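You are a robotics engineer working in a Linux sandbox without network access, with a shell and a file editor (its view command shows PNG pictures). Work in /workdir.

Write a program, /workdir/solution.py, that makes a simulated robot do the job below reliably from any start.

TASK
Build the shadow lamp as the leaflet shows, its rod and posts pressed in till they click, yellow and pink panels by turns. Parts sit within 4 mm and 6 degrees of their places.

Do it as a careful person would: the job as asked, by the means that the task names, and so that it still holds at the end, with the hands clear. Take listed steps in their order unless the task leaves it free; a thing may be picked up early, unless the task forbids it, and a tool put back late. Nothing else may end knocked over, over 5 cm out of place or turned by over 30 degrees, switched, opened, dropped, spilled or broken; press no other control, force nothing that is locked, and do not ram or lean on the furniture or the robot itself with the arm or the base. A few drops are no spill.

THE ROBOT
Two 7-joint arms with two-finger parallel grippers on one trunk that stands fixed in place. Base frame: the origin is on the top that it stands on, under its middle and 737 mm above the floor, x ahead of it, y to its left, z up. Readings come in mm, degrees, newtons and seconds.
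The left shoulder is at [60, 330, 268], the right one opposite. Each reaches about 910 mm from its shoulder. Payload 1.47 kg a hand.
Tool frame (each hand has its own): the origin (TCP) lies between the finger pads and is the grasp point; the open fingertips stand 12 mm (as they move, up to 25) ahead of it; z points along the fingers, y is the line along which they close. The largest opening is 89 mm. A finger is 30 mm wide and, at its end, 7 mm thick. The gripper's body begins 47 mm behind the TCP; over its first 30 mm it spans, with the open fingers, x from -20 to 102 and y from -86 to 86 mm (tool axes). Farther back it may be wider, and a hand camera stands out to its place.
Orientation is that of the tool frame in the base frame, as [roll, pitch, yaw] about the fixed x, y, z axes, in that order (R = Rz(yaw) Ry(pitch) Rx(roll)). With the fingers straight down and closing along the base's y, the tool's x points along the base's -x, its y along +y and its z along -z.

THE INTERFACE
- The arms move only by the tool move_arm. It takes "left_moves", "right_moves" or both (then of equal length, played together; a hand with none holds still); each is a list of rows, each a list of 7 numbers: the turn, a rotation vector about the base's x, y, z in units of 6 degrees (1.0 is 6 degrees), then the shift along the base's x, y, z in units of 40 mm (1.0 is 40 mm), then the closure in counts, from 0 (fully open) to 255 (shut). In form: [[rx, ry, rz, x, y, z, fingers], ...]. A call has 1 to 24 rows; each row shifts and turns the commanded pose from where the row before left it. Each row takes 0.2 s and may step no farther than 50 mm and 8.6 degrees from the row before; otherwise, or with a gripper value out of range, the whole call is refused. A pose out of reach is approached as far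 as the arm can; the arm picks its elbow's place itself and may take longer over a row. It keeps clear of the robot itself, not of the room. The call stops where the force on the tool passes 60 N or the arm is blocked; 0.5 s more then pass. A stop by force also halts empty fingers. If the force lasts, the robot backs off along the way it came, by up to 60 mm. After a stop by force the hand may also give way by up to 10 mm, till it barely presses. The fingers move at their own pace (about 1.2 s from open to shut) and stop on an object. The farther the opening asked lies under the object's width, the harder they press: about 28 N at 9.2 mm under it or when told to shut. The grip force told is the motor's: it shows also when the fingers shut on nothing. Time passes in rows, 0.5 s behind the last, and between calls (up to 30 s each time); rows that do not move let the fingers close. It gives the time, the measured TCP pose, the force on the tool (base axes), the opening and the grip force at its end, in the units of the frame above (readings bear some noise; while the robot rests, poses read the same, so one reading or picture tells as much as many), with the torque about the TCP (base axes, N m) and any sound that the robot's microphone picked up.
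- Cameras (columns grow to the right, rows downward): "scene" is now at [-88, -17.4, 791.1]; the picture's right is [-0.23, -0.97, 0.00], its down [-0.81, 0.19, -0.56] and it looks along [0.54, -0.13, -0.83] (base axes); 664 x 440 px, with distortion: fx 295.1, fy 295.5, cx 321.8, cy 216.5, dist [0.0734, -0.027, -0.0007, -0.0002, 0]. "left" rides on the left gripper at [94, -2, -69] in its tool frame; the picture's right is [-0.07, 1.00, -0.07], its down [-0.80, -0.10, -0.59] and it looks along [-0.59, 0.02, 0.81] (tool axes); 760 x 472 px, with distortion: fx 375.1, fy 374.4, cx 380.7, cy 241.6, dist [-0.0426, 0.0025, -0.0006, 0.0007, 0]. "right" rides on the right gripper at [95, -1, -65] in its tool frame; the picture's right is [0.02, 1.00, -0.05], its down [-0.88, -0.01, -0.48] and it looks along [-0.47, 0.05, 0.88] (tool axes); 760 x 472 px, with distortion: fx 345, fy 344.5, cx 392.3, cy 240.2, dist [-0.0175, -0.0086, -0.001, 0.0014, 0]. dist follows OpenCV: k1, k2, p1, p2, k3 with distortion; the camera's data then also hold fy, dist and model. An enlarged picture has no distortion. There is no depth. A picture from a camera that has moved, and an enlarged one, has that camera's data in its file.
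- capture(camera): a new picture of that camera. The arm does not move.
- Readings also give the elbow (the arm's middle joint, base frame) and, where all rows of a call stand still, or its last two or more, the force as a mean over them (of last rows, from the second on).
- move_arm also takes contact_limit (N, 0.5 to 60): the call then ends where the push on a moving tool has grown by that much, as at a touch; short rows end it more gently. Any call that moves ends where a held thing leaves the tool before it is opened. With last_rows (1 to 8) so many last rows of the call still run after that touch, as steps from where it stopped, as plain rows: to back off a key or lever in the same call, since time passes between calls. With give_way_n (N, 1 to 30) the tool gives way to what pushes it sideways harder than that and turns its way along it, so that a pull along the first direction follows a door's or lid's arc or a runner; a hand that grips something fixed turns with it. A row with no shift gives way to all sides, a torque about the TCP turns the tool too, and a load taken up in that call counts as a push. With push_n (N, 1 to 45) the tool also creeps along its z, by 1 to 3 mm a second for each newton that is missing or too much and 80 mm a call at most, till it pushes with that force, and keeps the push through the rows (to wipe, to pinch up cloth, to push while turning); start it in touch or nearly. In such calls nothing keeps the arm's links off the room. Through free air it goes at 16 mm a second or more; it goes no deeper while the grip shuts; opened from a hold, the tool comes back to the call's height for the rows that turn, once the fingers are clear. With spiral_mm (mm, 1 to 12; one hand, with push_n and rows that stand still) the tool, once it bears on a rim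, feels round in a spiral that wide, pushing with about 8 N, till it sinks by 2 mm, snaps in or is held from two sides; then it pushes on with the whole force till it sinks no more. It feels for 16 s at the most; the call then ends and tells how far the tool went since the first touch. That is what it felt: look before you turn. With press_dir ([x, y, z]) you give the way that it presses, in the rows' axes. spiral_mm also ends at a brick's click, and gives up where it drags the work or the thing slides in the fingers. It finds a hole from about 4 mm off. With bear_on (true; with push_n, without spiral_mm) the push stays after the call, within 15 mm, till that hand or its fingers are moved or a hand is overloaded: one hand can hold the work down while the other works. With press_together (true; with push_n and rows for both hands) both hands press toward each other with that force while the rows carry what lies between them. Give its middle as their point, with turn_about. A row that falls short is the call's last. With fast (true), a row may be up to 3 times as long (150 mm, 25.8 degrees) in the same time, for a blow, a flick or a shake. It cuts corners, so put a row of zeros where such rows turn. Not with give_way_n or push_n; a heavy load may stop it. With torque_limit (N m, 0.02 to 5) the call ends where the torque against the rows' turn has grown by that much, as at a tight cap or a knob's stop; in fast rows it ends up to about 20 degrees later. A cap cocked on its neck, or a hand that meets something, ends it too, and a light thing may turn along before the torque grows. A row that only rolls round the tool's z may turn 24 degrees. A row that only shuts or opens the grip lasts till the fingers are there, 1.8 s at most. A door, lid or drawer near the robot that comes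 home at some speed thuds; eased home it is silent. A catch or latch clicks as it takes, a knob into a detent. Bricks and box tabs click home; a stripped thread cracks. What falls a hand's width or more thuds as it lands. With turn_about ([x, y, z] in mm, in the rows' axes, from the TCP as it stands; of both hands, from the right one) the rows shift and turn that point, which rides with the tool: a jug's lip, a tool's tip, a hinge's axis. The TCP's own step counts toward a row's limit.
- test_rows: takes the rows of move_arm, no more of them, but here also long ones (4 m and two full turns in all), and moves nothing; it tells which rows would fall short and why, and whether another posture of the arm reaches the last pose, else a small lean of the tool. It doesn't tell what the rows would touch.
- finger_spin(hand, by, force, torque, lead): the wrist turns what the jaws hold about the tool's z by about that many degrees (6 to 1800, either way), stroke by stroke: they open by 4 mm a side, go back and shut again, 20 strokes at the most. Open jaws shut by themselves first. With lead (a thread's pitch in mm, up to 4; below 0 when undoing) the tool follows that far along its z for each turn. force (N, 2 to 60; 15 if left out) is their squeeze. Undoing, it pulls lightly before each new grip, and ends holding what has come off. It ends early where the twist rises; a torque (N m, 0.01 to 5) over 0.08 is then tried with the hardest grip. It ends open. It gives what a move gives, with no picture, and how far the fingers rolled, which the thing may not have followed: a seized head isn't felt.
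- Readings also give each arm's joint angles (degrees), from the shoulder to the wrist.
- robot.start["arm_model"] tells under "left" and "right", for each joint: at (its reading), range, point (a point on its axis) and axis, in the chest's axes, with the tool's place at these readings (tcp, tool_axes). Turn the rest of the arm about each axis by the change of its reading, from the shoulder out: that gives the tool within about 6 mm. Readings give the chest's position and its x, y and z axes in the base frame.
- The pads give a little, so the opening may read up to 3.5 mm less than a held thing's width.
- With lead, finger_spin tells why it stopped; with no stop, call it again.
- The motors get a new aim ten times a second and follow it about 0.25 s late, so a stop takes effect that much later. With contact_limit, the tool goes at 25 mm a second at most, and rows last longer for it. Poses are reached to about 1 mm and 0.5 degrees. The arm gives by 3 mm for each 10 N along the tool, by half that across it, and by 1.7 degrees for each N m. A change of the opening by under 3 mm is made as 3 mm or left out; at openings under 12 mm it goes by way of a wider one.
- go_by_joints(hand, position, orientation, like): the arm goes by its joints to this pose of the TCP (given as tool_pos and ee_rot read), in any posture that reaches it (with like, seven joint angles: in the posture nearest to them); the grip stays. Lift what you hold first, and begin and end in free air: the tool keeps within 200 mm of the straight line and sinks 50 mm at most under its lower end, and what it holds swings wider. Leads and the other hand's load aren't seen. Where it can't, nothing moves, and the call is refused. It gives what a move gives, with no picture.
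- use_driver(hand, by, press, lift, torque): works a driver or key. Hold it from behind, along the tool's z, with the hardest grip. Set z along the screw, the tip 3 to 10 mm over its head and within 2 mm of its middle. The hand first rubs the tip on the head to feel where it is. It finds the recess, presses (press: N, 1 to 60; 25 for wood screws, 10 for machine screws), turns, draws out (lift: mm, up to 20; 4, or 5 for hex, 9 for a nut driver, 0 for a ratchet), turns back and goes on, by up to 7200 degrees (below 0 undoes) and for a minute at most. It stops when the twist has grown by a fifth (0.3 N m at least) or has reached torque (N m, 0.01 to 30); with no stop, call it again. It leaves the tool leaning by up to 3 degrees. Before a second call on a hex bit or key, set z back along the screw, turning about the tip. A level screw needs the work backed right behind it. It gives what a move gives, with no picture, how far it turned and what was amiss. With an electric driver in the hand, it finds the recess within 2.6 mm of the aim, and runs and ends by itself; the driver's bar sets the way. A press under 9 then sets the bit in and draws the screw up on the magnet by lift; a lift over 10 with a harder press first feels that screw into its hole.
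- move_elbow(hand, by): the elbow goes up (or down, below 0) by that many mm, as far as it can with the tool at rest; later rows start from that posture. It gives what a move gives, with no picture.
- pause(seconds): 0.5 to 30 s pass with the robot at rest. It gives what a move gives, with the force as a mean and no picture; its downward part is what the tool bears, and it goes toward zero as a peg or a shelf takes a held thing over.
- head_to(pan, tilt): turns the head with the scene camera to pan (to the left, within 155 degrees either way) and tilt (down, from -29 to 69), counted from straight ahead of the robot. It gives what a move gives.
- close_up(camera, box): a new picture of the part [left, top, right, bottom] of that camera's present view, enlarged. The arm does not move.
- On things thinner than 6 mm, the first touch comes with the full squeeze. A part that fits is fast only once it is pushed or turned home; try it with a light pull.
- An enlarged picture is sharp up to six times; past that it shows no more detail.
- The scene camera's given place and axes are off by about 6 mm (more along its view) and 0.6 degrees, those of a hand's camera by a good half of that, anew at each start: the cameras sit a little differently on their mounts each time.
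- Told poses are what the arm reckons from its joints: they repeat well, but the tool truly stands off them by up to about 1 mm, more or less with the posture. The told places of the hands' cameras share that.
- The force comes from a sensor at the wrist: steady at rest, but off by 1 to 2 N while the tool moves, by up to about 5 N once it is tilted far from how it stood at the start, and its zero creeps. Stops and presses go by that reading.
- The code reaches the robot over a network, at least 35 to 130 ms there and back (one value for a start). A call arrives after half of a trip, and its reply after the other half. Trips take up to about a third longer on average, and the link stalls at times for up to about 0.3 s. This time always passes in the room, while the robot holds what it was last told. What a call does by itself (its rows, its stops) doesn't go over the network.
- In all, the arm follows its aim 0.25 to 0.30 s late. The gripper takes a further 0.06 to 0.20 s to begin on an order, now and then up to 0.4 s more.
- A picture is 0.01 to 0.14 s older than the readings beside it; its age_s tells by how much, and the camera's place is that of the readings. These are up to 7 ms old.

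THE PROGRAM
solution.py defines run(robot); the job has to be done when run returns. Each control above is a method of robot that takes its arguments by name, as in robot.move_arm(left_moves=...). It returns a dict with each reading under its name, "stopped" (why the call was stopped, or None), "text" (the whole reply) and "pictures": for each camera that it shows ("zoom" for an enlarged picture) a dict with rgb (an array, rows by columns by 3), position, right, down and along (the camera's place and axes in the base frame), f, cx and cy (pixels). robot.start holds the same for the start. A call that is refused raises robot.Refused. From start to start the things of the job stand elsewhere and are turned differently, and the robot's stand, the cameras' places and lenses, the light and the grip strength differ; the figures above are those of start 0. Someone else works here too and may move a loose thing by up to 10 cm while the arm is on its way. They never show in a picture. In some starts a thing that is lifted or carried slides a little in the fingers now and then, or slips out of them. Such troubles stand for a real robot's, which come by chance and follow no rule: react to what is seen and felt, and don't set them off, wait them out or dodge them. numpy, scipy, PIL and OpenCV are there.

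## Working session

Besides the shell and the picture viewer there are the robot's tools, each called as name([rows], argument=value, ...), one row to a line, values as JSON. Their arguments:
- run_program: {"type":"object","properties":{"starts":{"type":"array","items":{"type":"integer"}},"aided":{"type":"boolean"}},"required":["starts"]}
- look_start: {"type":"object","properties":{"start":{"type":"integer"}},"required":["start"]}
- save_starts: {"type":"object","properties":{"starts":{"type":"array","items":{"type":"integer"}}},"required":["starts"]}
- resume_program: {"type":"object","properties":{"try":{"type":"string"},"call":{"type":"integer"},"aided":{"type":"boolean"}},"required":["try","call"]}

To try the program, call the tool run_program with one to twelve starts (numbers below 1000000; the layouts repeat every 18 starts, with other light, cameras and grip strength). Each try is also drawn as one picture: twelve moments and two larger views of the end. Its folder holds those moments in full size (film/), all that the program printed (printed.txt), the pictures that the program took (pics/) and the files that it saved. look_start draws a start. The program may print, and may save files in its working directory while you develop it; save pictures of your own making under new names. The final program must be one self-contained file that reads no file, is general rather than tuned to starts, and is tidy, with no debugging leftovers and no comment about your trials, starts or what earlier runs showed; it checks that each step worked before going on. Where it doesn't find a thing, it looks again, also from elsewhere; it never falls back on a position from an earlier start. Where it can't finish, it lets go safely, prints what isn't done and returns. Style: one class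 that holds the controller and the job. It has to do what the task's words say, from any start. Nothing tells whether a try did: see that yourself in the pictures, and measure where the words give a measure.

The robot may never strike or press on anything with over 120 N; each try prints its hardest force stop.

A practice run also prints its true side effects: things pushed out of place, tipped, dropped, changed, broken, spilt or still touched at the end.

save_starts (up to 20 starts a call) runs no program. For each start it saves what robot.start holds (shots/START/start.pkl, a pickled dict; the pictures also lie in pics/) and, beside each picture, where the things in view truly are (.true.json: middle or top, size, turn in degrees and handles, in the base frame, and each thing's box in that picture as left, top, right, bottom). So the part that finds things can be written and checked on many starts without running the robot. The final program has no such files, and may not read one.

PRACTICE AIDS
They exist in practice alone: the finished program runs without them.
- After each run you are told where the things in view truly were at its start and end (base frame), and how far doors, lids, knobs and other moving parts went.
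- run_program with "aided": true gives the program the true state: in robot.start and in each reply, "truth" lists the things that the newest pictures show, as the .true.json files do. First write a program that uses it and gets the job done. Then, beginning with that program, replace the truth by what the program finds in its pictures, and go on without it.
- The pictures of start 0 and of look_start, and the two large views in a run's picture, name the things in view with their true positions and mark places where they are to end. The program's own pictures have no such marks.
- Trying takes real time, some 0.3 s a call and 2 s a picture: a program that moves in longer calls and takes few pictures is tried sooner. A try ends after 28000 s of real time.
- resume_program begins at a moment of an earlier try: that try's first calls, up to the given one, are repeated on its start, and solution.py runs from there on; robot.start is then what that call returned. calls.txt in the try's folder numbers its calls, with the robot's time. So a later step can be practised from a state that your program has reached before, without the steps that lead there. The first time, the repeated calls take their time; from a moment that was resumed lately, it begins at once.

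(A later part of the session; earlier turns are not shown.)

resume_program(try="025_start0", call=293, aided=true)

```text
start 0: the program ran to its end; ended at 405 s after 18 calls; force stops 0; side effects: none; picture: runs/028_start0/film.png
truly, at the start (base frame, mm): white light ring middle [448.0, -225.0, 14.0], turned 96.0 degrees; shadow drum middle [547.0, -206.0, 46.0], turned 70.0 degrees; yellow lamp panel middle [672.0, -26.0, 71.0], turned -172.0 degrees; pink lamp panel middle [673.0, 36.0, 71.0], turned 180.0 degrees; yellow lamp panel middle [786.0, -111.0, 71.0], turned -165.0 degrees; pink lamp panel middle [763.0, 39.0, 71.0], turned -175.0 degrees; yellow lamp panel middle [688.0, -115.0, 71.0], turned 1.0 degrees; pink lamp panel middle [776.0, -32.0, 71.0], turned 7.0 degrees; lamp roof middle [238.0, -66.0, 31.0], turned 112.0 degrees; brass pivot rod middle [373.0, -126.0, 63.0], turned 97.0 degrees; bamboo post middle [193.0, -246.0, 81.0], turned 77.0 degrees; bamboo post middle [270.0, -229.0, 81.0], turned 36.0 degrees; bamboo post middle [317.0, -240.0, 81.0], turned 126.0 degrees; bamboo post middle [183.0, -186.0, 81.0], turned 152.0 degrees; bamboo post middle [284.0, -177.0, 81.0], turned 93.0 degrees; bamboo post middle [314.0, -179.0, 81.0], turned -37.0 degrees
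truly, at the end (base frame, mm): white light ring middle [493.0, -54.0, 37.0], turned 107.0 degrees; shadow drum middle [494.0, -55.0, 106.0], turned 86.0 degrees; yellow lamp panel middle [672.0, -26.0, 71.0], turned -172.0 degrees; pink lamp panel middle [673.0, 36.0, 71.0], turned 180.0 degrees; yellow lamp panel middle [786.0, -111.0, 71.0], turned -165.0 degrees; pink lamp panel middle [763.0, 39.0, 71.0], turned -175.0 degrees; yellow lamp panel middle [688.0, -115.0, 71.0], turned 1.0 degrees; pink lamp panel middle [776.0, -32.0, 71.0], turned 7.0 degrees; lamp roof middle [238.0, -66.0, 31.0], turned 112.0 degrees; brass pivot rod middle [493.0, -55.0, 74.0], turned 108.0 degrees; bamboo post middle [193.0, -246.0, 81.0], turned 77.0 degrees; bamboo post middle [270.0, -229.0, 81.0], turned 36.0 degrees; bamboo post middle [449.0, 4.0, 93.0], turned 139.0 degrees; bamboo post middle [183.0, -186.0, 81.0], turned 152.0 degrees; bamboo post middle [537.0, -114.0, 93.0], turned 78.0 degrees; bamboo post middle [567.0, -46.0, 93.0], turned -37.0 degrees
Not done: 4 x post, 3 x yellow panel, 3 x pink panel, 1 x roof (end of test).
built 5 fails 0 real 28
```

```bash
cd /workdir && head -8 runs/028_start0/log.txt | cut -c1-170
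```

```text
[294]   fit <module> sup 0.60 n 601 strain 0.6 d [-0.  -0.   0.1  0.1 -0.   0.1] 
[296]   fit views_from_head sup 0.72 n 598 strain 0.4 d [-0.   0.1  0.   0.4 -0.3 -0.3] 
[296]   sits post True [-0.2 -0.3 -0.   0.2  0.2  1.1]
[307]   ev None | snap
[307]     press [ 536.  -113.9  194.2] F [-0.3 -1.4 17.1] w 0.0 
[309] clicked True
[309] Traceback (most recent call last):
  File "solution.py", line 1742, in run
```

```bash
cd /workdir && ls runs/025_start10 runs/025_start10/film | head -40; head -30 runs/025_start10/log.txt | cut -c1-220; echo; grep -v " at \[" runs/025_start64/log.txt | head -40 | cut -c1-260
```

```text
runs/025_start10:
calls.txt
film
film.png
log.pkl
log.txt
marks.pkl
pics
printed.txt
solution.py
survey143.pkl
survey216.pkl
survey291.pkl

runs/025_start10/film:
00_0s.png
01_15s.png
02_39s.png
03_64s.png
04_91s.png
05_138s.png
06_172s.png
07_218s.png
08_284s.png
09_356s.png
10_443s.png
11_527s.png
[24] cal right [418.3  33.6   5.3] 1.0137 0.75 [-0.12, -0.1, 0.35, 4.31, 2.08, -1.93]
[44] cal left [418.1  33.1   7.5] 1.0094 0.73 [-0.05, -0.1, 0.2, 4.21, -2.52, -4.22]
[44] cal scene [-0.3  0.3  0.5  1.4 -4.5 -2.4]
[70] FAIL there is no place to look from
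[78]   at [469.   91.4 336.9] err [ 0.  -0.1  0.5  0.6 -0.2 -0.8] J [38 32 14 55 -7 99  5] w 88.8
[83]   at [341.5  54.2 336.9] err [-0.1 -0.   0.1 -0.  -0.1 -0.1] J [  50   -2    6  102   -4   78 -108] w 88.8
[88]   at [437.5 -37.6 336.9] err [ 0.1 -0.3 -0.1  0.4  0.1 -0.6] J [ 33  -2   2 102   5  78 109] w 88.8
[93]   at [394.5 109.6 336.9] err [-0.3  0.2  0.  -0.5 -0.1  0.5] J [ 51  18   4  75  -5  89 -50] w 88.8
[95] cal right [418.3  33.6   4.6] 1.0153 0.78 [-0.07, -0.07, 0.27, 4.32, 2.21, -1.94]
[98]   at [464.   -1.8 333.2] err [ 0.5 -0.  -0.1  0.7  0.2 -0.5] J [32 14  9 81 -3 90 -4] w 88.8
[103]   at [424.8  96.5 333.2] err [0.2 0.  0.1 0.2 0.7 0.2] J [ 26 -10   3 111   6  78 103] w 88.8
[108]   at [359.2  13.4 333.2] err [-0.3 -0.1 -0.1  0.3  0.1 -0.2] J [  57  -10   -7  111   -6   77 -114] w 88.8
[113]   at [522.7  72.  318.1] err [-0.  -0.   0.  -0.3 -0.1  0.4] J [21 21  4 74  8 97 41] w 88.8
[115] cal left [418.1  33.1   7.3] 1.0099 0.76 [-0.04, -0.13, 0.21, 4.33, -2.49, -4.22]
[115] cal scene [ 0.   0.   0.  -0.4  0.3 -0.5]
[116]   at [ 250.7 -191.3  379.1] err [-0.  -0.2 -0.   0.6  0.1  0.4] J [ 53  27  28  57 -12 104   2] w 88.8
[120]   at [265.7 -86.4 379.1] err [ 0.1 -0.   0.  -0.   0.3  0.7] J [ 51  -3  10  96   5  86 106] w 88.8
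[124]   at [ 167.2 -141.8  379.1] err [-0.   0.  -0.3 -0.2  0.9  0.8] J [  58    1   21   92   -5   87 -100] w 88.8
[128]   at [ 288.4 -143.2  379.1] err [ 0.   0.1  0.1 -0.6 -0.5  0.3] J [61 14  2 74  3 95 48] w 88.8
[130]   at [405.6 205.8 317.3] err [-0.  -0.3 -0.3  0.   0.  -0.5] J [ 39 -56 -18 162 -39  33  34] w 88.8
[134]   at [614.4 204.9 379.1] err [ 0.1  0.2 -0.  -0.6  0.5  0.6] J [11 24  0 60  4 98 71] w 88.8
[138]   at [581.7  88.2 379.1] err [ 0.1  0.1 -0.1 -0.3  0.   0.2] J [ 29  25  -3  59  -4  97 -79] w 88.8
[142]   at [599.2 153.9 385.1] err [-0.  -0.   0.1 -0.4  0.3 -0.9] J [20 16 -3 72  0 87  3] w 88.8
[143] FAIL there is no place to look from
[151]   at [469.1  91.5 336.8] err [-0.2  0.1  0.2 -0.2  0.7  0. ] J [38 31 13 56 -6 98  4] w 88.8
[156]   at [341.4  54.2 336.8] err [-0.1 -0.   0.   0.2  0.  -0.2] J [  51   -2    5  102   -5   78 -108] w 88.8
[161]   at [437.5 -37.7 336.8] err [ 0.  -0.3 -0.   0.5  0.1 -0.2] J [ 34  -2   1 102   5  78 109] w 88.8
[166]   at [394.5 109.7 336.8] err [ 0.1  0.1  0.1 -0.   0.1  0. ] J [ 51  19   4  74  -5  90 -50] w 88.8
[168] cal right [418.3  33.7   4.6] 1.0154 0.79 [-0.07, -0.08, 0.27, 4.34, 2.2, -1.94]
[171]   at [464.1  -1.8 333.2] err [ 0.1 -0.1  0.  -0.4 -0.1  0.6] J [32 14  8 82 -2 90 -4] w 88.8

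[24] cal right [423.   31.5   6.1] 1.0124 0.8 [-0.03, -0.13, -0.59, 0.33, 1.87, -7.62]
[44] cal left [422.6  31.8   7.2] 1.0105 0.81 [0.15, 0.05, 0.18, -1.06, 0.73, -2.91]
[44] cal scene [-0.  -0.5 -0.2  0.2  2.1 -9.1]
[83] INSPECT pink panel 0.42 [0.63, 0.64, 0.65, 0.63, 0.63] True [791.8 318.7  11.5] est-true [133.8 114.7 -64.5] tilt 89.9/3
[83] found roo67@208,-89 dru73@587,-20 rin76@494,-122 yel69@642,70 pin65@580,146 pin63@719,129 pin63@595,282 yel63@657,206 pos56@321,-259 pos54@275,-281 pos53@374,-201 pos52@239,-235 pos48@288,-195 pos48@337,-156 rod47@358,-96 pin42@844,363L holders 8
[83] PLAN rod  [357.7 -96.3   6.8] left tilt -0 spin -12 gap 18.7 reach 117 cost 1 t=146 real=200
[88]   fit sight_part rod sup 0.69 n 69 strain 0.8 d [ 0.5  0.2  0.  -0.8  1.4  0. ] est-true [ 0.1  1.6 -0.5] tilt 0.5/0
[94]   seat spin -11 gap 40.0 reach 116
[99]   fit sight_seat sup 0.73 n 808 strain 1.1 d [-0.   0.  -0.  -0.1  0.4 -0.3] 
[100]   fit views_from_head sup 0.76 n 739 strain 0.5 d [-0.1  0.1  0.   0.2 -0.3  0.4] 
[100]   fit hand rod sup 0.67 n 152 strain 1.8 d [ 0.1  0.7 -0.   0.3 -0.3  0.2] est-true [0.1 1.1 0. ] tilt 0.8/1
[105]     lower [-0.  -0.3  1. ] F [ 1.  -0.1  0.1] w 5.5 STOP
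[112]   fit views_from_head sup 0.75 n 722 strain 0.5 d [-0.1  0.1  0.   0.1 -0.3  0.5] 
[112]   sits rod True [-0.1  0.1 -0.  -0.4  0.5  1. ]
[124]   ev None | snap
[124]     press [422.6  31.9 164.3] F [-0.3  0.6  8.9] w 0.0 
[126] FAIL no hand can get at it
[126] RECOVER
[183] INSPECT yellow panel 0.48 [0.7, 0.7, 0.7, 0.39, 0.41] True [562.9 340.6  29.1] est-true [-0.1  0.6 -0.9] tilt 107.9/72
[183] found roo68@207,-89 dru73@586,-20 rin73@494,-122 yel63@642,70 yel62@656,205 pin60@580,146 pin59@595,282 pin59@719,129 pos57@321,-259 pos53@373,-201 pos53@275,-280 pos50@238,-235 pos49@288,-195 pos47@337,-156 yel48@606,390L holders 11
[183] FAIL no hand can get at it
[183] RECOVER
[243] INSPECT panel 0.48 [0.29, 0.29, 0.28, 0.31, 0.3] False [290.9 297.7  13.3] est-true [-272.1  -42.3  -16.7] tilt 83.5/72
[258] INSPECT yellow panel 0.47 [0.68, 0.68, 0.68, 0.43, 0.4] True [563.  340.6  29. ] est-true [-0.   0.6 -1. ] tilt 107.9/72
[258] found roo67@208,-89 dru72@586,-20 rin75@494,-122 yel68@642,70 pin65@718,129 pin61@595,282 yel59@658,204 pin59@580,146 pos52@321,-259 pos52@275,-281 pos51@373,-202 pos49@239,-235 pos45@287,-196 pos46@337,-156 yel47@606,390L holders 9
[258] FAIL no hand can get at it
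[258] RECOVER
[314] INSPECT yellow panel 0.54 [0.67, 0.67, 0.67, 0.42, 0.4] True [562.9 340.8  29.1] est-true [-0.1  0.8 -0.9] tilt 107.9/72
[314] found roo69@208,-89 dru70@586,-20 rin75@494,-122 yel67@642,70 pin64@580,146 yel60@657,206 pin59@595,282 pin56@718,130 pos52@275,-281 pos51@373,-201 pos55@322,-259 pos48@239,-235 pos46@337,-156 pos46@288,-196 yel54@606,391L holders 11
[314] FAIL no hand can get at it
[314] RECOVER
[357] FAIL there is no place to look from
[357] RECOVER
[409] INSPECT yellow panel 0.53 [0.67, 0.67, 0.67, 0.41, 0.4] True [562.8 340.6  29.2] est-true [-0.2  0.6 -0.8] tilt 72.1/72
[409] found roo68@207,-89 dru73@586,-20 rin74@494,-122 yel66@642,70 pin62@580,146 pin62@719,129 pin59@595,282 yel58@657,205 pos54@321,-259 pos54@275,-281 pos51@373,-201 pos50@239,-236 pos49@337,-156 pos49@287,-196 yel53@520,291L holders 10
[409] FAIL no hand can get at it
[409] RECOVER
[467] INSPECT yellow panel 0.48 [0.68, 0.68, 0.68, 0.44, 0.42] True [562.9 340.6  29.1] est-true [-0.1  0.6 -0.9] tilt 72.0/72
[467] found roo68@208,-89 dru69@586,-20 rin73@494,-122 yel65@642,70 pin63@580,146 pin62@719,129 pin61@595,282 yel60@657,204 pos54@321,-259 pos52@275,-280 pos52@374,-201 pos50@239,-235 pos47@337,-156 pos46@288,-195 yel48@520,291L holders 9
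[467] FAIL no hand can get at it
```

View /workdir/runs/025_start64/film.png

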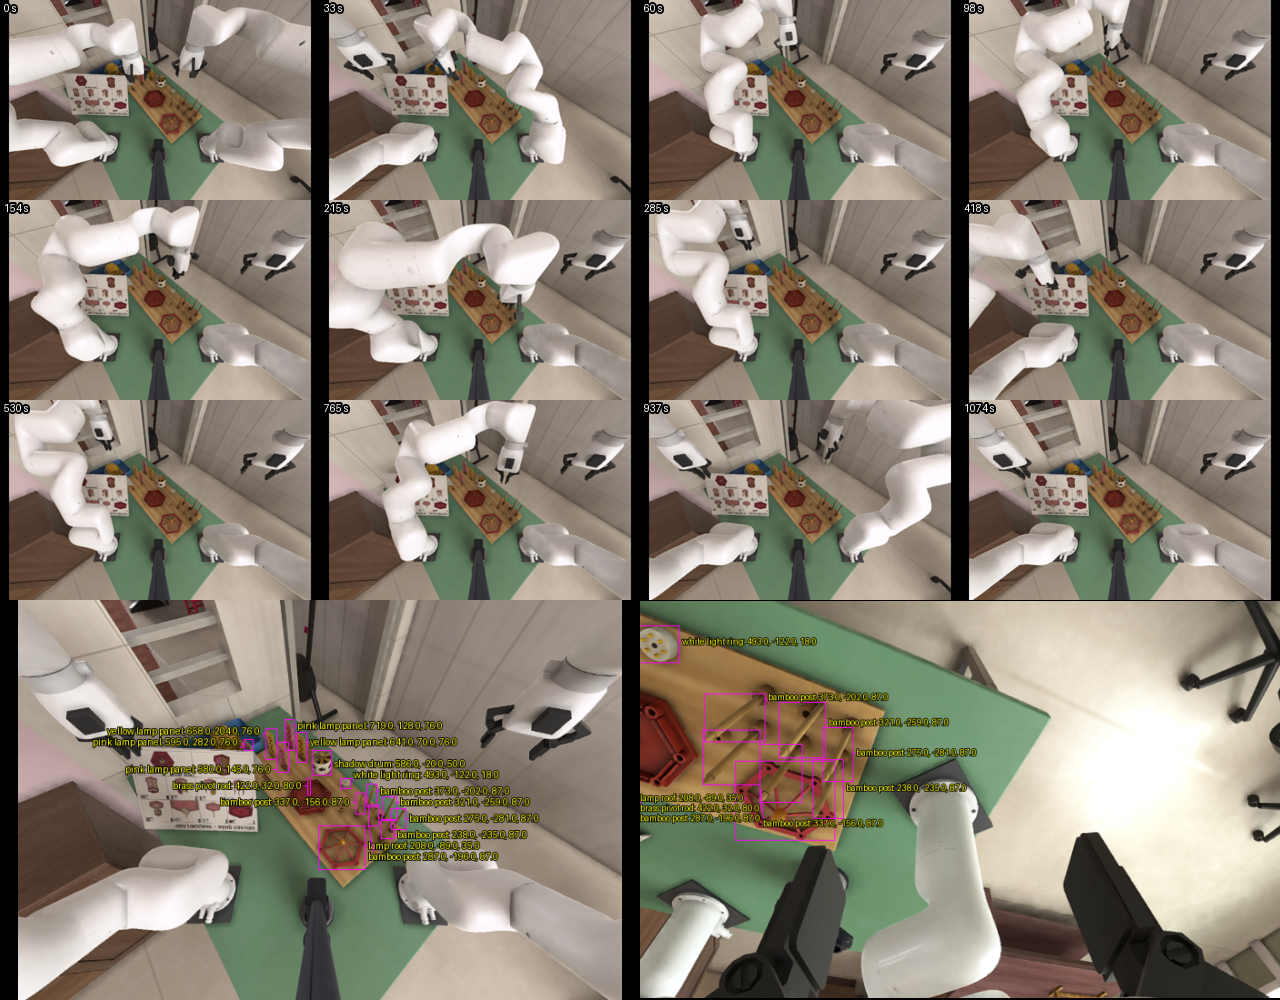

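```bash
cd /workdir && grep -h "FAIL" runs/0{1[5-9],2[0-5]}_start*/log.txt | sed 's/^\[[0-9]*\] //' | cut -c1-60 | sort | uniq -c | sort -rn | head -20; grep -l "not where it was" runs/*/log.txt | head; cat src/a_geo.py
```

```text
     29 FAIL no hand can get at it
     18 FAIL it has shifted in the fingers
     11 FAIL the arm was stopped on its way
      8 FAIL the base is not where it was
      6 FAIL there is no place to look from
      4 FAIL the fingers met something
      3 FAIL ring: no hand can get at it
      3 FAIL it is not where it was
      2 FAIL it was not found
      2 FAIL it does not sit in its place
      1 FAIL yellow panel: the base is not where it was
      1 FAIL yellow panel: it was not found
      1 FAIL the fingers missed it
      1 FAIL roof: the base is not where it was
      1 FAIL it did not click
runs/017_start11/log.txt
runs/017_start5/log.txt
runs/017_start9/log.txt
runs/018_start17/log.txt
runs/018_start5/log.txt
runs/018_start6/log.txt
"""Builds the shadow lamp: rod, light ring, drum, posts, yellow panels, pink panels, roof.

Lengths are in mm and poses are 4 x 4 matrices in the robot's base frame. A part's own frame has
its origin under its middle and z up, as it stands in the lamp.
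"""
import itertools
from types import SimpleNamespace as Record

import cv2
import numpy as np
from scipy.spatial import cKDTree
from scipy.spatial.transform import Rotation

HANDS = ('right', 'left')
ORIGIN = np.zeros(3)
UP = np.array([0.0, 0.0, 1.0])
FINGERS_DOWN = np.diag([1.0, -1.0, -1.0])
FACES = 16
FINGERTIP = 23.6


# ---------------------------------------------------------------- geometry

def rotation(vector):
    return Rotation.from_rotvec(vector, degrees=True).as_matrix()


def turn_vector(matrix):
    return Rotation.from_matrix(matrix).as_rotvec(degrees=True)


def about_z(degrees):
    return rotation(np.multiply.outer(degrees, UP))


def unit(v):
    return v / np.maximum(np.linalg.norm(v, axis=-1, keepdims=True), 1e-12)


def polar(radius, degrees, z=0.0):
    a = np.radians(degrees)
    return np.array([radius * np.cos(a), radius * np.sin(a), z])


def bearing(v):
    return np.degrees(np.arctan2(v[..., 1], v[..., 0]))


def wrap(degrees, period=360.0):
    return (degrees + period / 2) % period - period / 2


def angle_between(a, b):
    return np.degrees(np.arccos(np.clip((unit(a) * unit(b)).sum(-1), -1, 1)))


def swing(a, b):
    """The shortest turn that takes direction a to direction b, as a rotation vector."""
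    return unit(np.cross(a, b)) * angle_between(a, b)


def frame(turn=np.eye(3), place=ORIGIN):
    turn, place = np.asarray(turn), np.asarray(place)
    pose = np.zeros(np.broadcast_shapes(turn.shape[:-2], place.shape[:-1]) + (4, 4))
    pose[..., :3, :3], pose[..., :3, 3], pose[..., 3, 3] = turn, place, 1
    return pose


def inverse(pose):
    return np.linalg.inv(pose)


def apply(pose, points):
    points = np.asarray(points, float)
    if points.ndim == 1:
        return pose[..., :3, :3] @ points + pose[..., :3, 3]
    return points @ np.swapaxes(pose[..., :3, :3], -1, -2) + pose[..., None, :3, 3]


def shifted(pose, by):
    return frame(place=by) @ pose


def raised(pose, by):
    return shifted(pose, UP * by)


def at_least(pose, height):
    return raised(pose, max(0.0, height - pose[2, 3]))


def twist(x):
    """The pose of a turn (degrees, the first three numbers) and a shift (the last three)."""
    x = np.asarray(x, float)
    return frame(rotation(x[..., :3]), x[..., 3:])


def tool_turn(yaw, tilt=0.0):
    """Fingers down with the camera toward yaw, then swung toward the camera's side by tilt."""
    return about_z(yaw) @ rotation(np.multiply.outer(tilt, [0, -1.0, 0])) @ FINGERS_DOWN


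def combinations(*values):
    return [v.ravel() for v in np.meshgrid(*[np.asarray(v, float) for v in values], indexing='ij')]


def segment(a, b, n):
    """Points and tangents along a straight edge."""
    a, b = np.asarray(a, float), np.asarray(b, float)
    t = (np.arange(n)[:, None] + 0.5) / n
    return np.hstack([a + t * (b - a), np.tile(unit(b - a), (n, 1))])


def circle(centre, radius, n, turn=np.eye(3)):
    """Points and tangents along a round edge, level unless it is turned."""
    a = np.arange(n) * 2 * np.pi / n
    c, s, o = np.cos(a), np.sin(a), np.zeros(n)
    return np.hstack([centre + radius * np.c_[c, s, o] @ turn.T, np.c_[-s, c, o] @ turn.T])


def cone(centre, r0, z0, r1, z1, sides=FACES):
    """An upright frustum as half spaces: rows of normal and offset."""
    a = (np.arange(FACES) % sides + 0.5) * 2 * np.pi / sides
    k = np.cos(np.pi / sides)
    out = np.c_[np.cos(a), np.sin(a), np.zeros(FACES)]
    normals = unit(out * (z1 - z0) + UP * k * (r0 - r1))
    offsets = (normals * (centre + out * k * r0 + UP * z0)).sum(1)
    return np.vstack([np.c_[normals, offsets], [0, 0, 1, z1], [0, 0, -1, -z0]])


def block(centre, half, turn=np.eye(3)):
    """A box as half spaces, with as many rows as a frustum has."""
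    normals = np.vstack([turn.T, -turn.T])
    return np.c_[normals, normals @ centre + np.tile(half, 2)][np.arange(FACES + 2) % 6]


def solids_at(pose, solids):
    normals = solids[..., :3] @ pose[:3, :3].T
    return np.dstack([normals, solids[..., 3] + normals @ pose[:3, 3]])


def hidden(points, eye, solids, skin=0.25):
    """Which of the points the solids hide from the eye."""
    rays, covered = np.float32(points - eye).T, np.zeros(len(points), bool)
    for solid in solids:
        room = np.float32(solid[:, 3] - skin - solid[:, :3] @ eye)
        closing = np.float32(solid[:, :3]) @ rays / np.copysign(np.abs(room) + 1e-6, room)[:, None]
        enter, leave = closing[room < 0].min(0, initial=np.inf), closing[room >= 0].max(0, initial=1)
        covered |= enter > leave
    return covered
```

```bash
cd /workdir && cat src/b_shapes.py src/c_vision.py | head -330
```

```text
# ---------------------------------------------------------------- the parts' shapes

COLUMNS = dict(edges=6, prints=6, rounds=5, balls=4)


def merged(*shapes, **more):
    """One shape of several: sharp edges, printed edges, round walls, solids and covering balls."""
    pieces = [vars(s) for s in shapes] + [more]
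    shape = Record(**{key: np.vstack([np.reshape(p.get(key, ()), (-1, width)) for p in pieces])
                      for key, width in COLUMNS.items()})
    shape.solids = np.vstack([np.reshape(p.get('solids', ()), (-1, FACES + 2, 4)) for p in pieces])
    return shape


def scaled(shape, s):
    return Record(edges=shape.edges * [s, s, s, 1, 1, 1], prints=shape.prints * [s, s, s, 1, 1, 1],
                  rounds=shape.rounds * [s, s, s, s, 1], solids=shape.solids * [1, 1, 1, s],
                  balls=shape.balls * s)


def placed(shape, pose):
    """An upright shape as it stands at a pose, without its prints."""
    return merged(edges=np.c_[apply(pose, shape.edges[:, :3]), shape.edges[:, 3:] @ pose[:3, :3].T],
                  rounds=np.c_[apply(pose, shape.rounds[:, :3]), shape.rounds[:, 3:]],
                  solids=solids_at(pose, shape.solids))


def lathe(profile, rims, centre=ORIGIN, n=20):
    """A turned body from its (radius, height) profile; rims lists the corners that show."""
    rounds, solids, balls = [], [], []
    for (r0, z0), (r1, z1) in zip(profile, profile[1:]):
        if z1 > z0:
            solids.append(cone(centre, r0, z0, r1, z1))
            for r, _, z in segment([r0, 0, z0], [r1, 0, z1], int((z1 - z0) / 6) + 2)[:, :3]:
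                rounds.append([*centre[:2], z, r, (r1 - r0) / (z1 - z0)])
                if r < 6:
                    balls.append([*centre[:2], z, r])
                else:
                    balls += [[*p[:3], 4] for p in circle(centre + UP * z, r - 3.5, int(r * 0.7))]
    edges = [circle(centre + UP * profile[i][1], profile[i][0], n) for i in rims]
    return merged(edges=edges, rounds=rounds, solids=solids, balls=balls)


def slab(centre, half, turn=np.eye(3), step=7):
    counts = [int(2 * h / step) + 1 for h in half]
    cells = np.transpose(combinations(*[(np.arange(n) + 0.5) / n * 2 - 1 for n in counts]))
    radius = np.linalg.norm(np.divide(half, counts)) * 0.9
    return merged(solids=block(np.asarray(centre, float), half, turn),
                  balls=np.c_[centre + cells * half @ turn.T, np.full(len(cells), radius)])


def socket(centre, outer, mouth, bore):
    wall = lathe([(outer, 9.4), (outer, 21.7)], [], centre)
    return merged(wall, edges=[circle(centre + UP * z, r, 20)
                               for r, z in ((outer, 23.2), (mouth, 23.2), (bore, 21.7))])


def base_shape():
    pieces = [socket(ORIGIN, 8.66, 4.46, 2.96)]
    for a in range(0, 360, 60):
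        turn = about_z(a + 30)
        pieces.append(merged(socket(polar(75, a), 9.45, 6.4, 4.88),
                             edges=segment(polar(92.6, a, 9.4), polar(92.6, a + 60, 9.4), 16)))
        for side in (-1, 1):
            lines = [segment(turn @ [64.95 + side * w, -25, z], turn @ [64.95 + side * w, 25, z], 8)
                     for w, z in ((6.05, 25.1), (2.05, 23.0))]
            pieces.append(merged(slab(turn @ [64.95 + side * 4.05, 0, 11.5], [2, 27, 11.5], turn, 9),
                                 solids=block(turn @ [64.95 + side * 5, 0, 12.5], [1, 27, 12.5], turn),
                                 edges=lines))
    plate = [[*polar(r, a, 3), 6] for r in (25, 50, 76) for a in np.arange(0, 360, 500 / r)]
    return merged(*pieces, solids=cone(ORIGIN, 92.6, 0, 92.6, 9.4, 6), balls=plate)


def ring_shape():
    return merged(lathe([(20.1, 0), (20.1, 15.4)], [0, 1], n=40), edges=circle(UP * 15.4, 3.55, 20),
                  balls=[[*polar(12.5, a, 18), 3] for a in range(0, 360, 30)])


def drum_shape():
    return merged(lathe([(41.6, 0), (41.6, 68)], [0, 1], n=48),
                  lathe([(8.65, 68), (8.65, 83.4), (6.7, 85.4)], [1]), edges=circle(UP * 68, 40.6, 48))


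def panel_shape():
    corners = np.array([[-26.8, 0, 0], [26.8, 0, 0], [26.8, 0, 136.5], [-26.8, 0, 136.5]])
    face, upright = np.array([0, 2.0, 0]), rotation([90, 0, 0])
    edges, prints = [], []
    for a, b in zip(corners, np.roll(corners, 1, axis=0)):
        edges.append(segment(a - face * 0.7, a + face * 0.7, 5))
        inward = 3.4 * unit(np.cross(face, b - a))
        for f in (face, -face):
            edges.append(segment(a + f, b + f, int(np.linalg.norm(b - a) / 7)))
            prints.append(segment(a + f + inward, b + f + inward, int(np.linalg.norm(b - a) / 12)))
    for centre in [f + UP * z for f in (face, -face) for z in (36.95, 68.25, 99.55)]:
        prints.append(circle(centre, 4.1, 8, upright))
        for k in range(4):
            petal = circle(centre + upright @ polar(8.2, 90 * k), 5.8, 12, upright)
            prints.append(petal[np.array([-2, 0, 2]) + 3 * k])
    return merged(slab(UP * 68.25, [26.8, 2, 68.25], step=6), edges=np.vstack(edges),
                  prints=np.vstack(prints))


def roof_shape():
    pieces = [lathe([(9.3, 27.6), (10.6, 33.5), (10.6, 49), (5.8, 55.8)], [2, 3])]
    for a in range(0, 360, 60):
        corner, turn = polar(75, a), about_z(a + 30)
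        spoke = segment(polar(68, a, 7), polar(10, a, 30), 9)[:, :3]
        lines = [segment(turn @ [x, -27, z], turn @ [x, 27, z], 8)
                 for x in (59.45, 70.45) for z in (0, 7.2)]
        pieces.append(merged(lathe([(10.1, 0), (10.1, 7.2)], [1], corner, 14),
                             edges=circle(corner + UP * 7.2, 3.8, 14), balls=np.c_[spoke, [4] * 9]))
        pieces.append(merged(slab(turn @ [64.95, 0, 3.6], [5.5, 35, 3.6], turn, 8), edges=lines))
    return merged(*pieces)


def stand_shape():
    edges = [segment([-19, y, 18], [19, y, 18], 8) for y in (-8.5, -3, 3, 8.5)]
    for x, side in itertools.product((-19, 19), (-1, 1)):
        edges += [segment([x, 3 * side, 18], [x, 8.5 * side, 18], 3), segment([x, 8.5 * side, 2], [x, 8.5 * side, 18], 3)]
    return merged(slab(UP * 9, [19, 8.5, 9]), edges=np.vstack(edges))


def fingers_shape(opening):
    """The outline of the wide open fingers, as their own hand's camera sees it."""
    w = opening / 2 + 0.35
    lines = [([-15.7, w, -8], [-15.7, w, 8]), ([-11, w, 11.8], [11, w, 11.8]),
             ([15, w + 3, 10.5], [15, w + 6, 10.5]), ([15, w + 6.9, -8], [15, w + 6.9, 8])]
    edges = np.vstack([segment(a, b, 12) for a, b in lines])
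    return merged(edges=[edges, edges * [1, -1, 1, 1, -1, 1]])


BOARD = np.array([340, 156])
BOARD_THICKNESS = 12
STICKS = ('rod', 'post')
SLENDER = ('rod', 'post', 'panel')
SHAPES = dict(
    base=base_shape(), ring=ring_shape(), drum=drum_shape(), panel=panel_shape(), roof=roof_shape(),
    stand=stand_shape(), rod=lathe([(2.85, 0), (2.85, 115.1), (1.0, 120.1)], [0, 2], n=14),
    post=lathe([(4.4, 0), (4.8, 1.5), (4.8, 144), (3.3, 144), (3.3, 152.5), (1.2, 157.5)], [0, 2, 5], n=16),
    holder=merged(lathe([(11.9, 0), (11.9, 29.3)], [1]), edges=circle(UP * 29.3, 4.85, 16)))


# How many there are of each kind, and how much of its outline must show for one to count as found.
KIT = dict(base=(1, 0.42), roof=(1, 0.46), drum=(1, 0.42), ring=(1, 0.32), panel=(6, 0.46), post=(6, 0.32),
           rod=(1, 0.34), holder=(7, 0.26), stand=(6, 0.35))


# ---------------------------------------------------------------- seeing

CELL = 1.5
COARSE_TO_FINE = [8, 6, 4, 3, 2, 1.4, 1, 0.7, 0.5, 0.4]


def make_view(picture, correction=np.eye(4), solids=merged().solids, slack=1e-4):
    """A picture with its camera's pose, true to within slack, and the solids (fingers) before it."""
    axes = np.transpose([picture['right'], picture['down'], picture['along']])
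    return Record(image=np.asarray(picture['rgb']), blurred={}, solids=solids, slack=slack,
                  pose=frame(axes, picture['position']) @ correction, dist=picture.get('dist'),
                  focal=np.array([picture['f'], picture.get('fy', picture['f'])]),
                  centre=np.array([picture['cx'], picture['cy']]) - 0.5)


def blurred(view, sigma):
    if sigma not in view.blurred:
        view.blurred[sigma] = cv2.GaussianBlur(view.image.astype(np.float32), (0, 0), sigma)
    return view.blurred[sigma]


def project(view, points):
    q = (np.asarray(points, float) - view.pose[:3, 3]) @ view.pose[:3, :3]
    depth = np.maximum(q[..., 2], 1.0)
    x, y = q[..., 0] / depth, q[..., 1] / depth
    if view.dist is not None:
        k1, k2, p1, p2 = view.dist[:4]
        r2 = np.minimum(x * x + y * y, 2.6)
        g = 1 + k1 * r2 + k2 * r2 * r2 + 2 * np.clip(p1 * y + p2 * x, -0.1, 0.1)
        x, y = x * g + p2 * r2, y * g + p1 * r2
    return np.stack([x, y], -1) * view.focal + view.centre


def in_picture(view, pixels, border=3):
    return ((pixels > border) & (pixels < np.array(view.image.shape[1::-1]) - 1 - border)).all(-1)


def sample(image, pixels):
    flat = pixels.reshape(-1, 2).astype(np.float32)
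    padded = np.vstack([flat, np.zeros((-len(flat) % 1024 + 1024, 2), np.float32)])
    out = cv2.remap(image, padded.reshape(-1, 1024, 2), None, cv2.INTER_LINEAR,
                    borderMode=cv2.BORDER_REPLICATE)
    return out.reshape((-1,) + image.shape[2:])[:len(flat)].reshape(pixels.shape[:-1] + image.shape[2:])


def chroma(colours):
    return (colours + 4.0) / (colours + 4.0).sum(-1, keepdims=True)


def outline(shape, eye):
    """Points and tangents of the edges and silhouettes that an eye sees, in the shape's frame."""
    rows = [shape.edges]
    if abs(eye[1]) > 0.12 * np.linalg.norm(eye):
        rows.append(shape.prints)
    centres, radii, slopes = shape.rounds[:, :3], shape.rounds[:, 3], shape.rounds[:, 4]
    e = eye - centres
    cosine = (radii + slopes * e[:, 2]) / np.maximum(np.hypot(e[:, 0], e[:, 1]), 1e-6)
    for side in (-1, 1):
        a = np.arctan2(e[:, 1], e[:, 0]) + side * np.arccos(np.clip(cosine, -1, 1))
        out = np.c_[np.cos(a), np.sin(a), 0 * a]
        rows.append(np.c_[centres + radii[:, None] * out,
                          unit(slopes[:, None] * out + UP)][np.abs(cosine) < 0.97])
    rows = np.vstack(rows)
    return rows[~hidden(rows[:, :3], eye, shape.solids)]


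def in_sight(view, points, others, skin=0.1):
    """Which points the picture shows, with neither fingers nor the other parts before them."""
    eye, pixels = view.pose[:3, 3], project(view, points)
    seen = in_picture(view, pixels) & ~hidden(points, eye, view.solids)
    for other in others:
        spread = project(view, apply(other.pose, other.shape.edges[:, :3]))
        near = seen & ((pixels > spread.min(0) - 15) & (pixels < spread.max(0) + 15)).all(1)
        if near.any():
            seen[near] = ~hidden(points[near], eye, solids_at(other.pose, other.shape.solids), skin)
    return seen


def probe(view, shape, pose, others, reach):
    """The picture's edges to both sides of each outline point: their offsets and their weights."""
    eye = view.pose[:3, 3]
    rows = outline(shape, apply(inverse(pose), eye))
    rows = rows[in_sight(view, apply(pose, rows[:, :3]), others)]
    if len(rows) < 4:
        return None
    points = apply(pose, rows[:, :3])
    pixels = project(view, points)
    along = unit(project(view, points + 0.1 * rows[:, 3:] @ pose[:3, :3].T) - pixels)
    across = along[:, ::-1] * [-1, 1]
    density = view.focal[0] / ((points - eye) @ view.pose[:3, 2])
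    step = np.maximum(0.5, reach * density / 4)
    blur = 0.8 * 2.0 ** np.clip(np.round(np.log2(np.median(step))), 0, 2)
    offsets = step[:, None] * np.arange(-13, 14)
    lines = pixels[:, None] + offsets[..., None] * across[:, None]
    a, b, c = (sample(blurred(view, blur), lines + k * 1.5 * blur * along[:, None]) for k in (-1, 0, 1))
    mean = (a + b + c) / 3
    rise = np.linalg.norm(mean[:, 2:] - mean[:, :-2], axis=2) * blur / (2 * step[:, None])
    before, peak, after = rise[:, :-2], rise[:, 1:-1], rise[:, 2:]
    strength = (peak - np.linalg.norm(c - a, axis=2)[:, 2:-2] / 2 - 0.3).clip(0)
    strength *= (peak >= before) & (peak > after)
    between = np.clip(0.5 * (before - after) / np.minimum(before - 2 * peak + after, -1e-6), -1, 1)
    slope = ((project(view, points[:, None] + 0.1 * np.eye(3)) - pixels[:, None]) * across[:, None]).sum(2)
    offsets = (offsets[:, 2:-2] + between * step[:, None]) / density[:, None]
    weights, width = strength / (strength + 5), np.maximum(reach, 0.7 / density)
    return Record(points=points, slope=10 * slope / density[:, None], offsets=offsets, weights=weights,
                  width=width, votes=(weights * np.exp(-0.5 * (offsets / width[:, None]) ** 2)).sum(1))


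def fit(shape, pose, views, leeway, reaches, others=(), anchor=None, pivot=None):
    """Moves a shape from the expected pose until its outline lies on the pictures' edges.

    leeway tells how far it may be turned and shifted, about the anchor's axes, and how many percent
    larger it may be. With a pivot (in the camera's frame), the camera's turn about it is found too.
    """
    anchor = pose if anchor is None else anchor
    seat = [1e-4] * 6 if pivot is None else [0.25, 0.25, 0.2, 0.15, 0.15, 0.3]
    hinge = frame(place=ORIGIN if pivot is None else pivot)
    slack = np.repeat([view.slack for view in views], 3)
    prior = np.r_[(list(leeway) + [1e-4])[:7], seat, slack] ** -2.0
    x = np.zeros(len(prior))
    found = Record(pose=pose, support=0.0, count=0, size=1.0, seat=np.eye(4), strain=0.0)
    for reach in reaches:
        body, probes, blocks = scaled(shape, found.size), [], []
        for i, view in enumerate(views):
            own = slice(13 + 3 * i, 16 + 3 * i)
            camera = view.pose @ found.seat @ frame(place=x[own])
            p = probe(Record(**{**vars(view), 'pose': camera}), body, found.pose, others, reach)
            if p:
                rows = np.zeros((len(p.points), len(x)))
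                rows[:, :3] = np.radians(np.cross(p.points - apply(anchor, x[3:6]), p.slope)) @ anchor[:3, :3]
                rows[:, 3:6] = p.slope @ anchor[:3, :3]
                rows[:, 6] = ((p.points - found.pose[:3, 3]) * p.slope).sum(1) / 100
                rows[:, 7:10] = -np.radians(np.cross(p.points - (camera @ hinge)[:3, 3], p.slope)) @ camera[:3, :3]
                rows[:, 10:13] = rows[:, own] = -p.slope @ camera[:3, :3]
                probes.append(p)
                blocks.append(rows)
        if not probes:
            break
        jacobian, start = np.vstack(blocks), x.copy()
        offsets, weights, width = (np.concatenate([getattr(p, key) for p in probes])
                                   for key in ('offsets', 'weights', 'width'))
        for _ in range(6):
            misses = offsets - (jacobian @ (x - start))[:, None]
            votes = weights * np.exp(-0.5 * (misses / width[:, None]) ** 2) + 1e-12
            total = votes.sum(1)
            trust = total / (total + 0.12)
            weighted = jacobian.T * (trust / width ** 2)
            x = x + np.linalg.solve(weighted @ jacobian + np.diag(prior),
                                    weighted @ ((votes * misses).sum(1) / total) - prior * x)
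        found = Record(pose=anchor @ twist(x[:6]) @ inverse(anchor) @ pose, size=1 + x[6] / 100,
                       seat=hinge @ twist(x[7:13]) @ inverse(hinge), count=len(trust),
                       support=trust.sum() / (len(trust) + 4), strain=np.sqrt((prior * x * x)[:6].sum()))
    return found


def refit(shape, pose, views, leeway, others, anchor=None):
    """Fits a shape that is either just where it is expected or a few mm from there."""
    return best(fit(shape, pose, views, leeway, COARSE_TO_FINE[first:] + [0.3], others, anchor=anchor)
                for first in (3, 5, 7))


def likeness(shape, pose, views, others):
    """How clearly the pictures show a shape's outline just at this pose."""
    probes = [probe(view, shape, pose, others, 0.3 + 0.4 * view.slack) for view in views]
    votes = np.concatenate([p.votes for p in probes if p] + [np.zeros(4)])
    return np.mean(1.5 * votes / (votes + 0.5))


def likeliest(shape, fits, views, others):
    """The fit that the pictures bear out best; in doubt the first."""
    return fits[np.argmax([likeness(shape, found.pose, views, others) + 0.02 * (found is fits[0]) for found in fits])]


def fit_in_hand(part, tool, views, others):
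    """Fits a part that is in the fingers: where it was, slid from there, or turned between the pads."""
    pads = tool @ frame(place=UP * 12)

    def attempt(slide, tilt, turn, leeway, reaches):
        guess = pads @ twist([0, tilt, 0, 0, 0, 0]) @ inverse(pads) @ tool @ part.held @ frame(about_z(turn))
        return fit(part.shape, raised(guess, -slide), views, leeway, reaches + [1.4, 1, 0.7, 0.5, 0.3, 0.2],
                   others, anchor=pads)

    fits = [attempt(0, 0, 0, [0.3, 0.7, 0.05, 0.3, 0.4, 0.3], [])]
```

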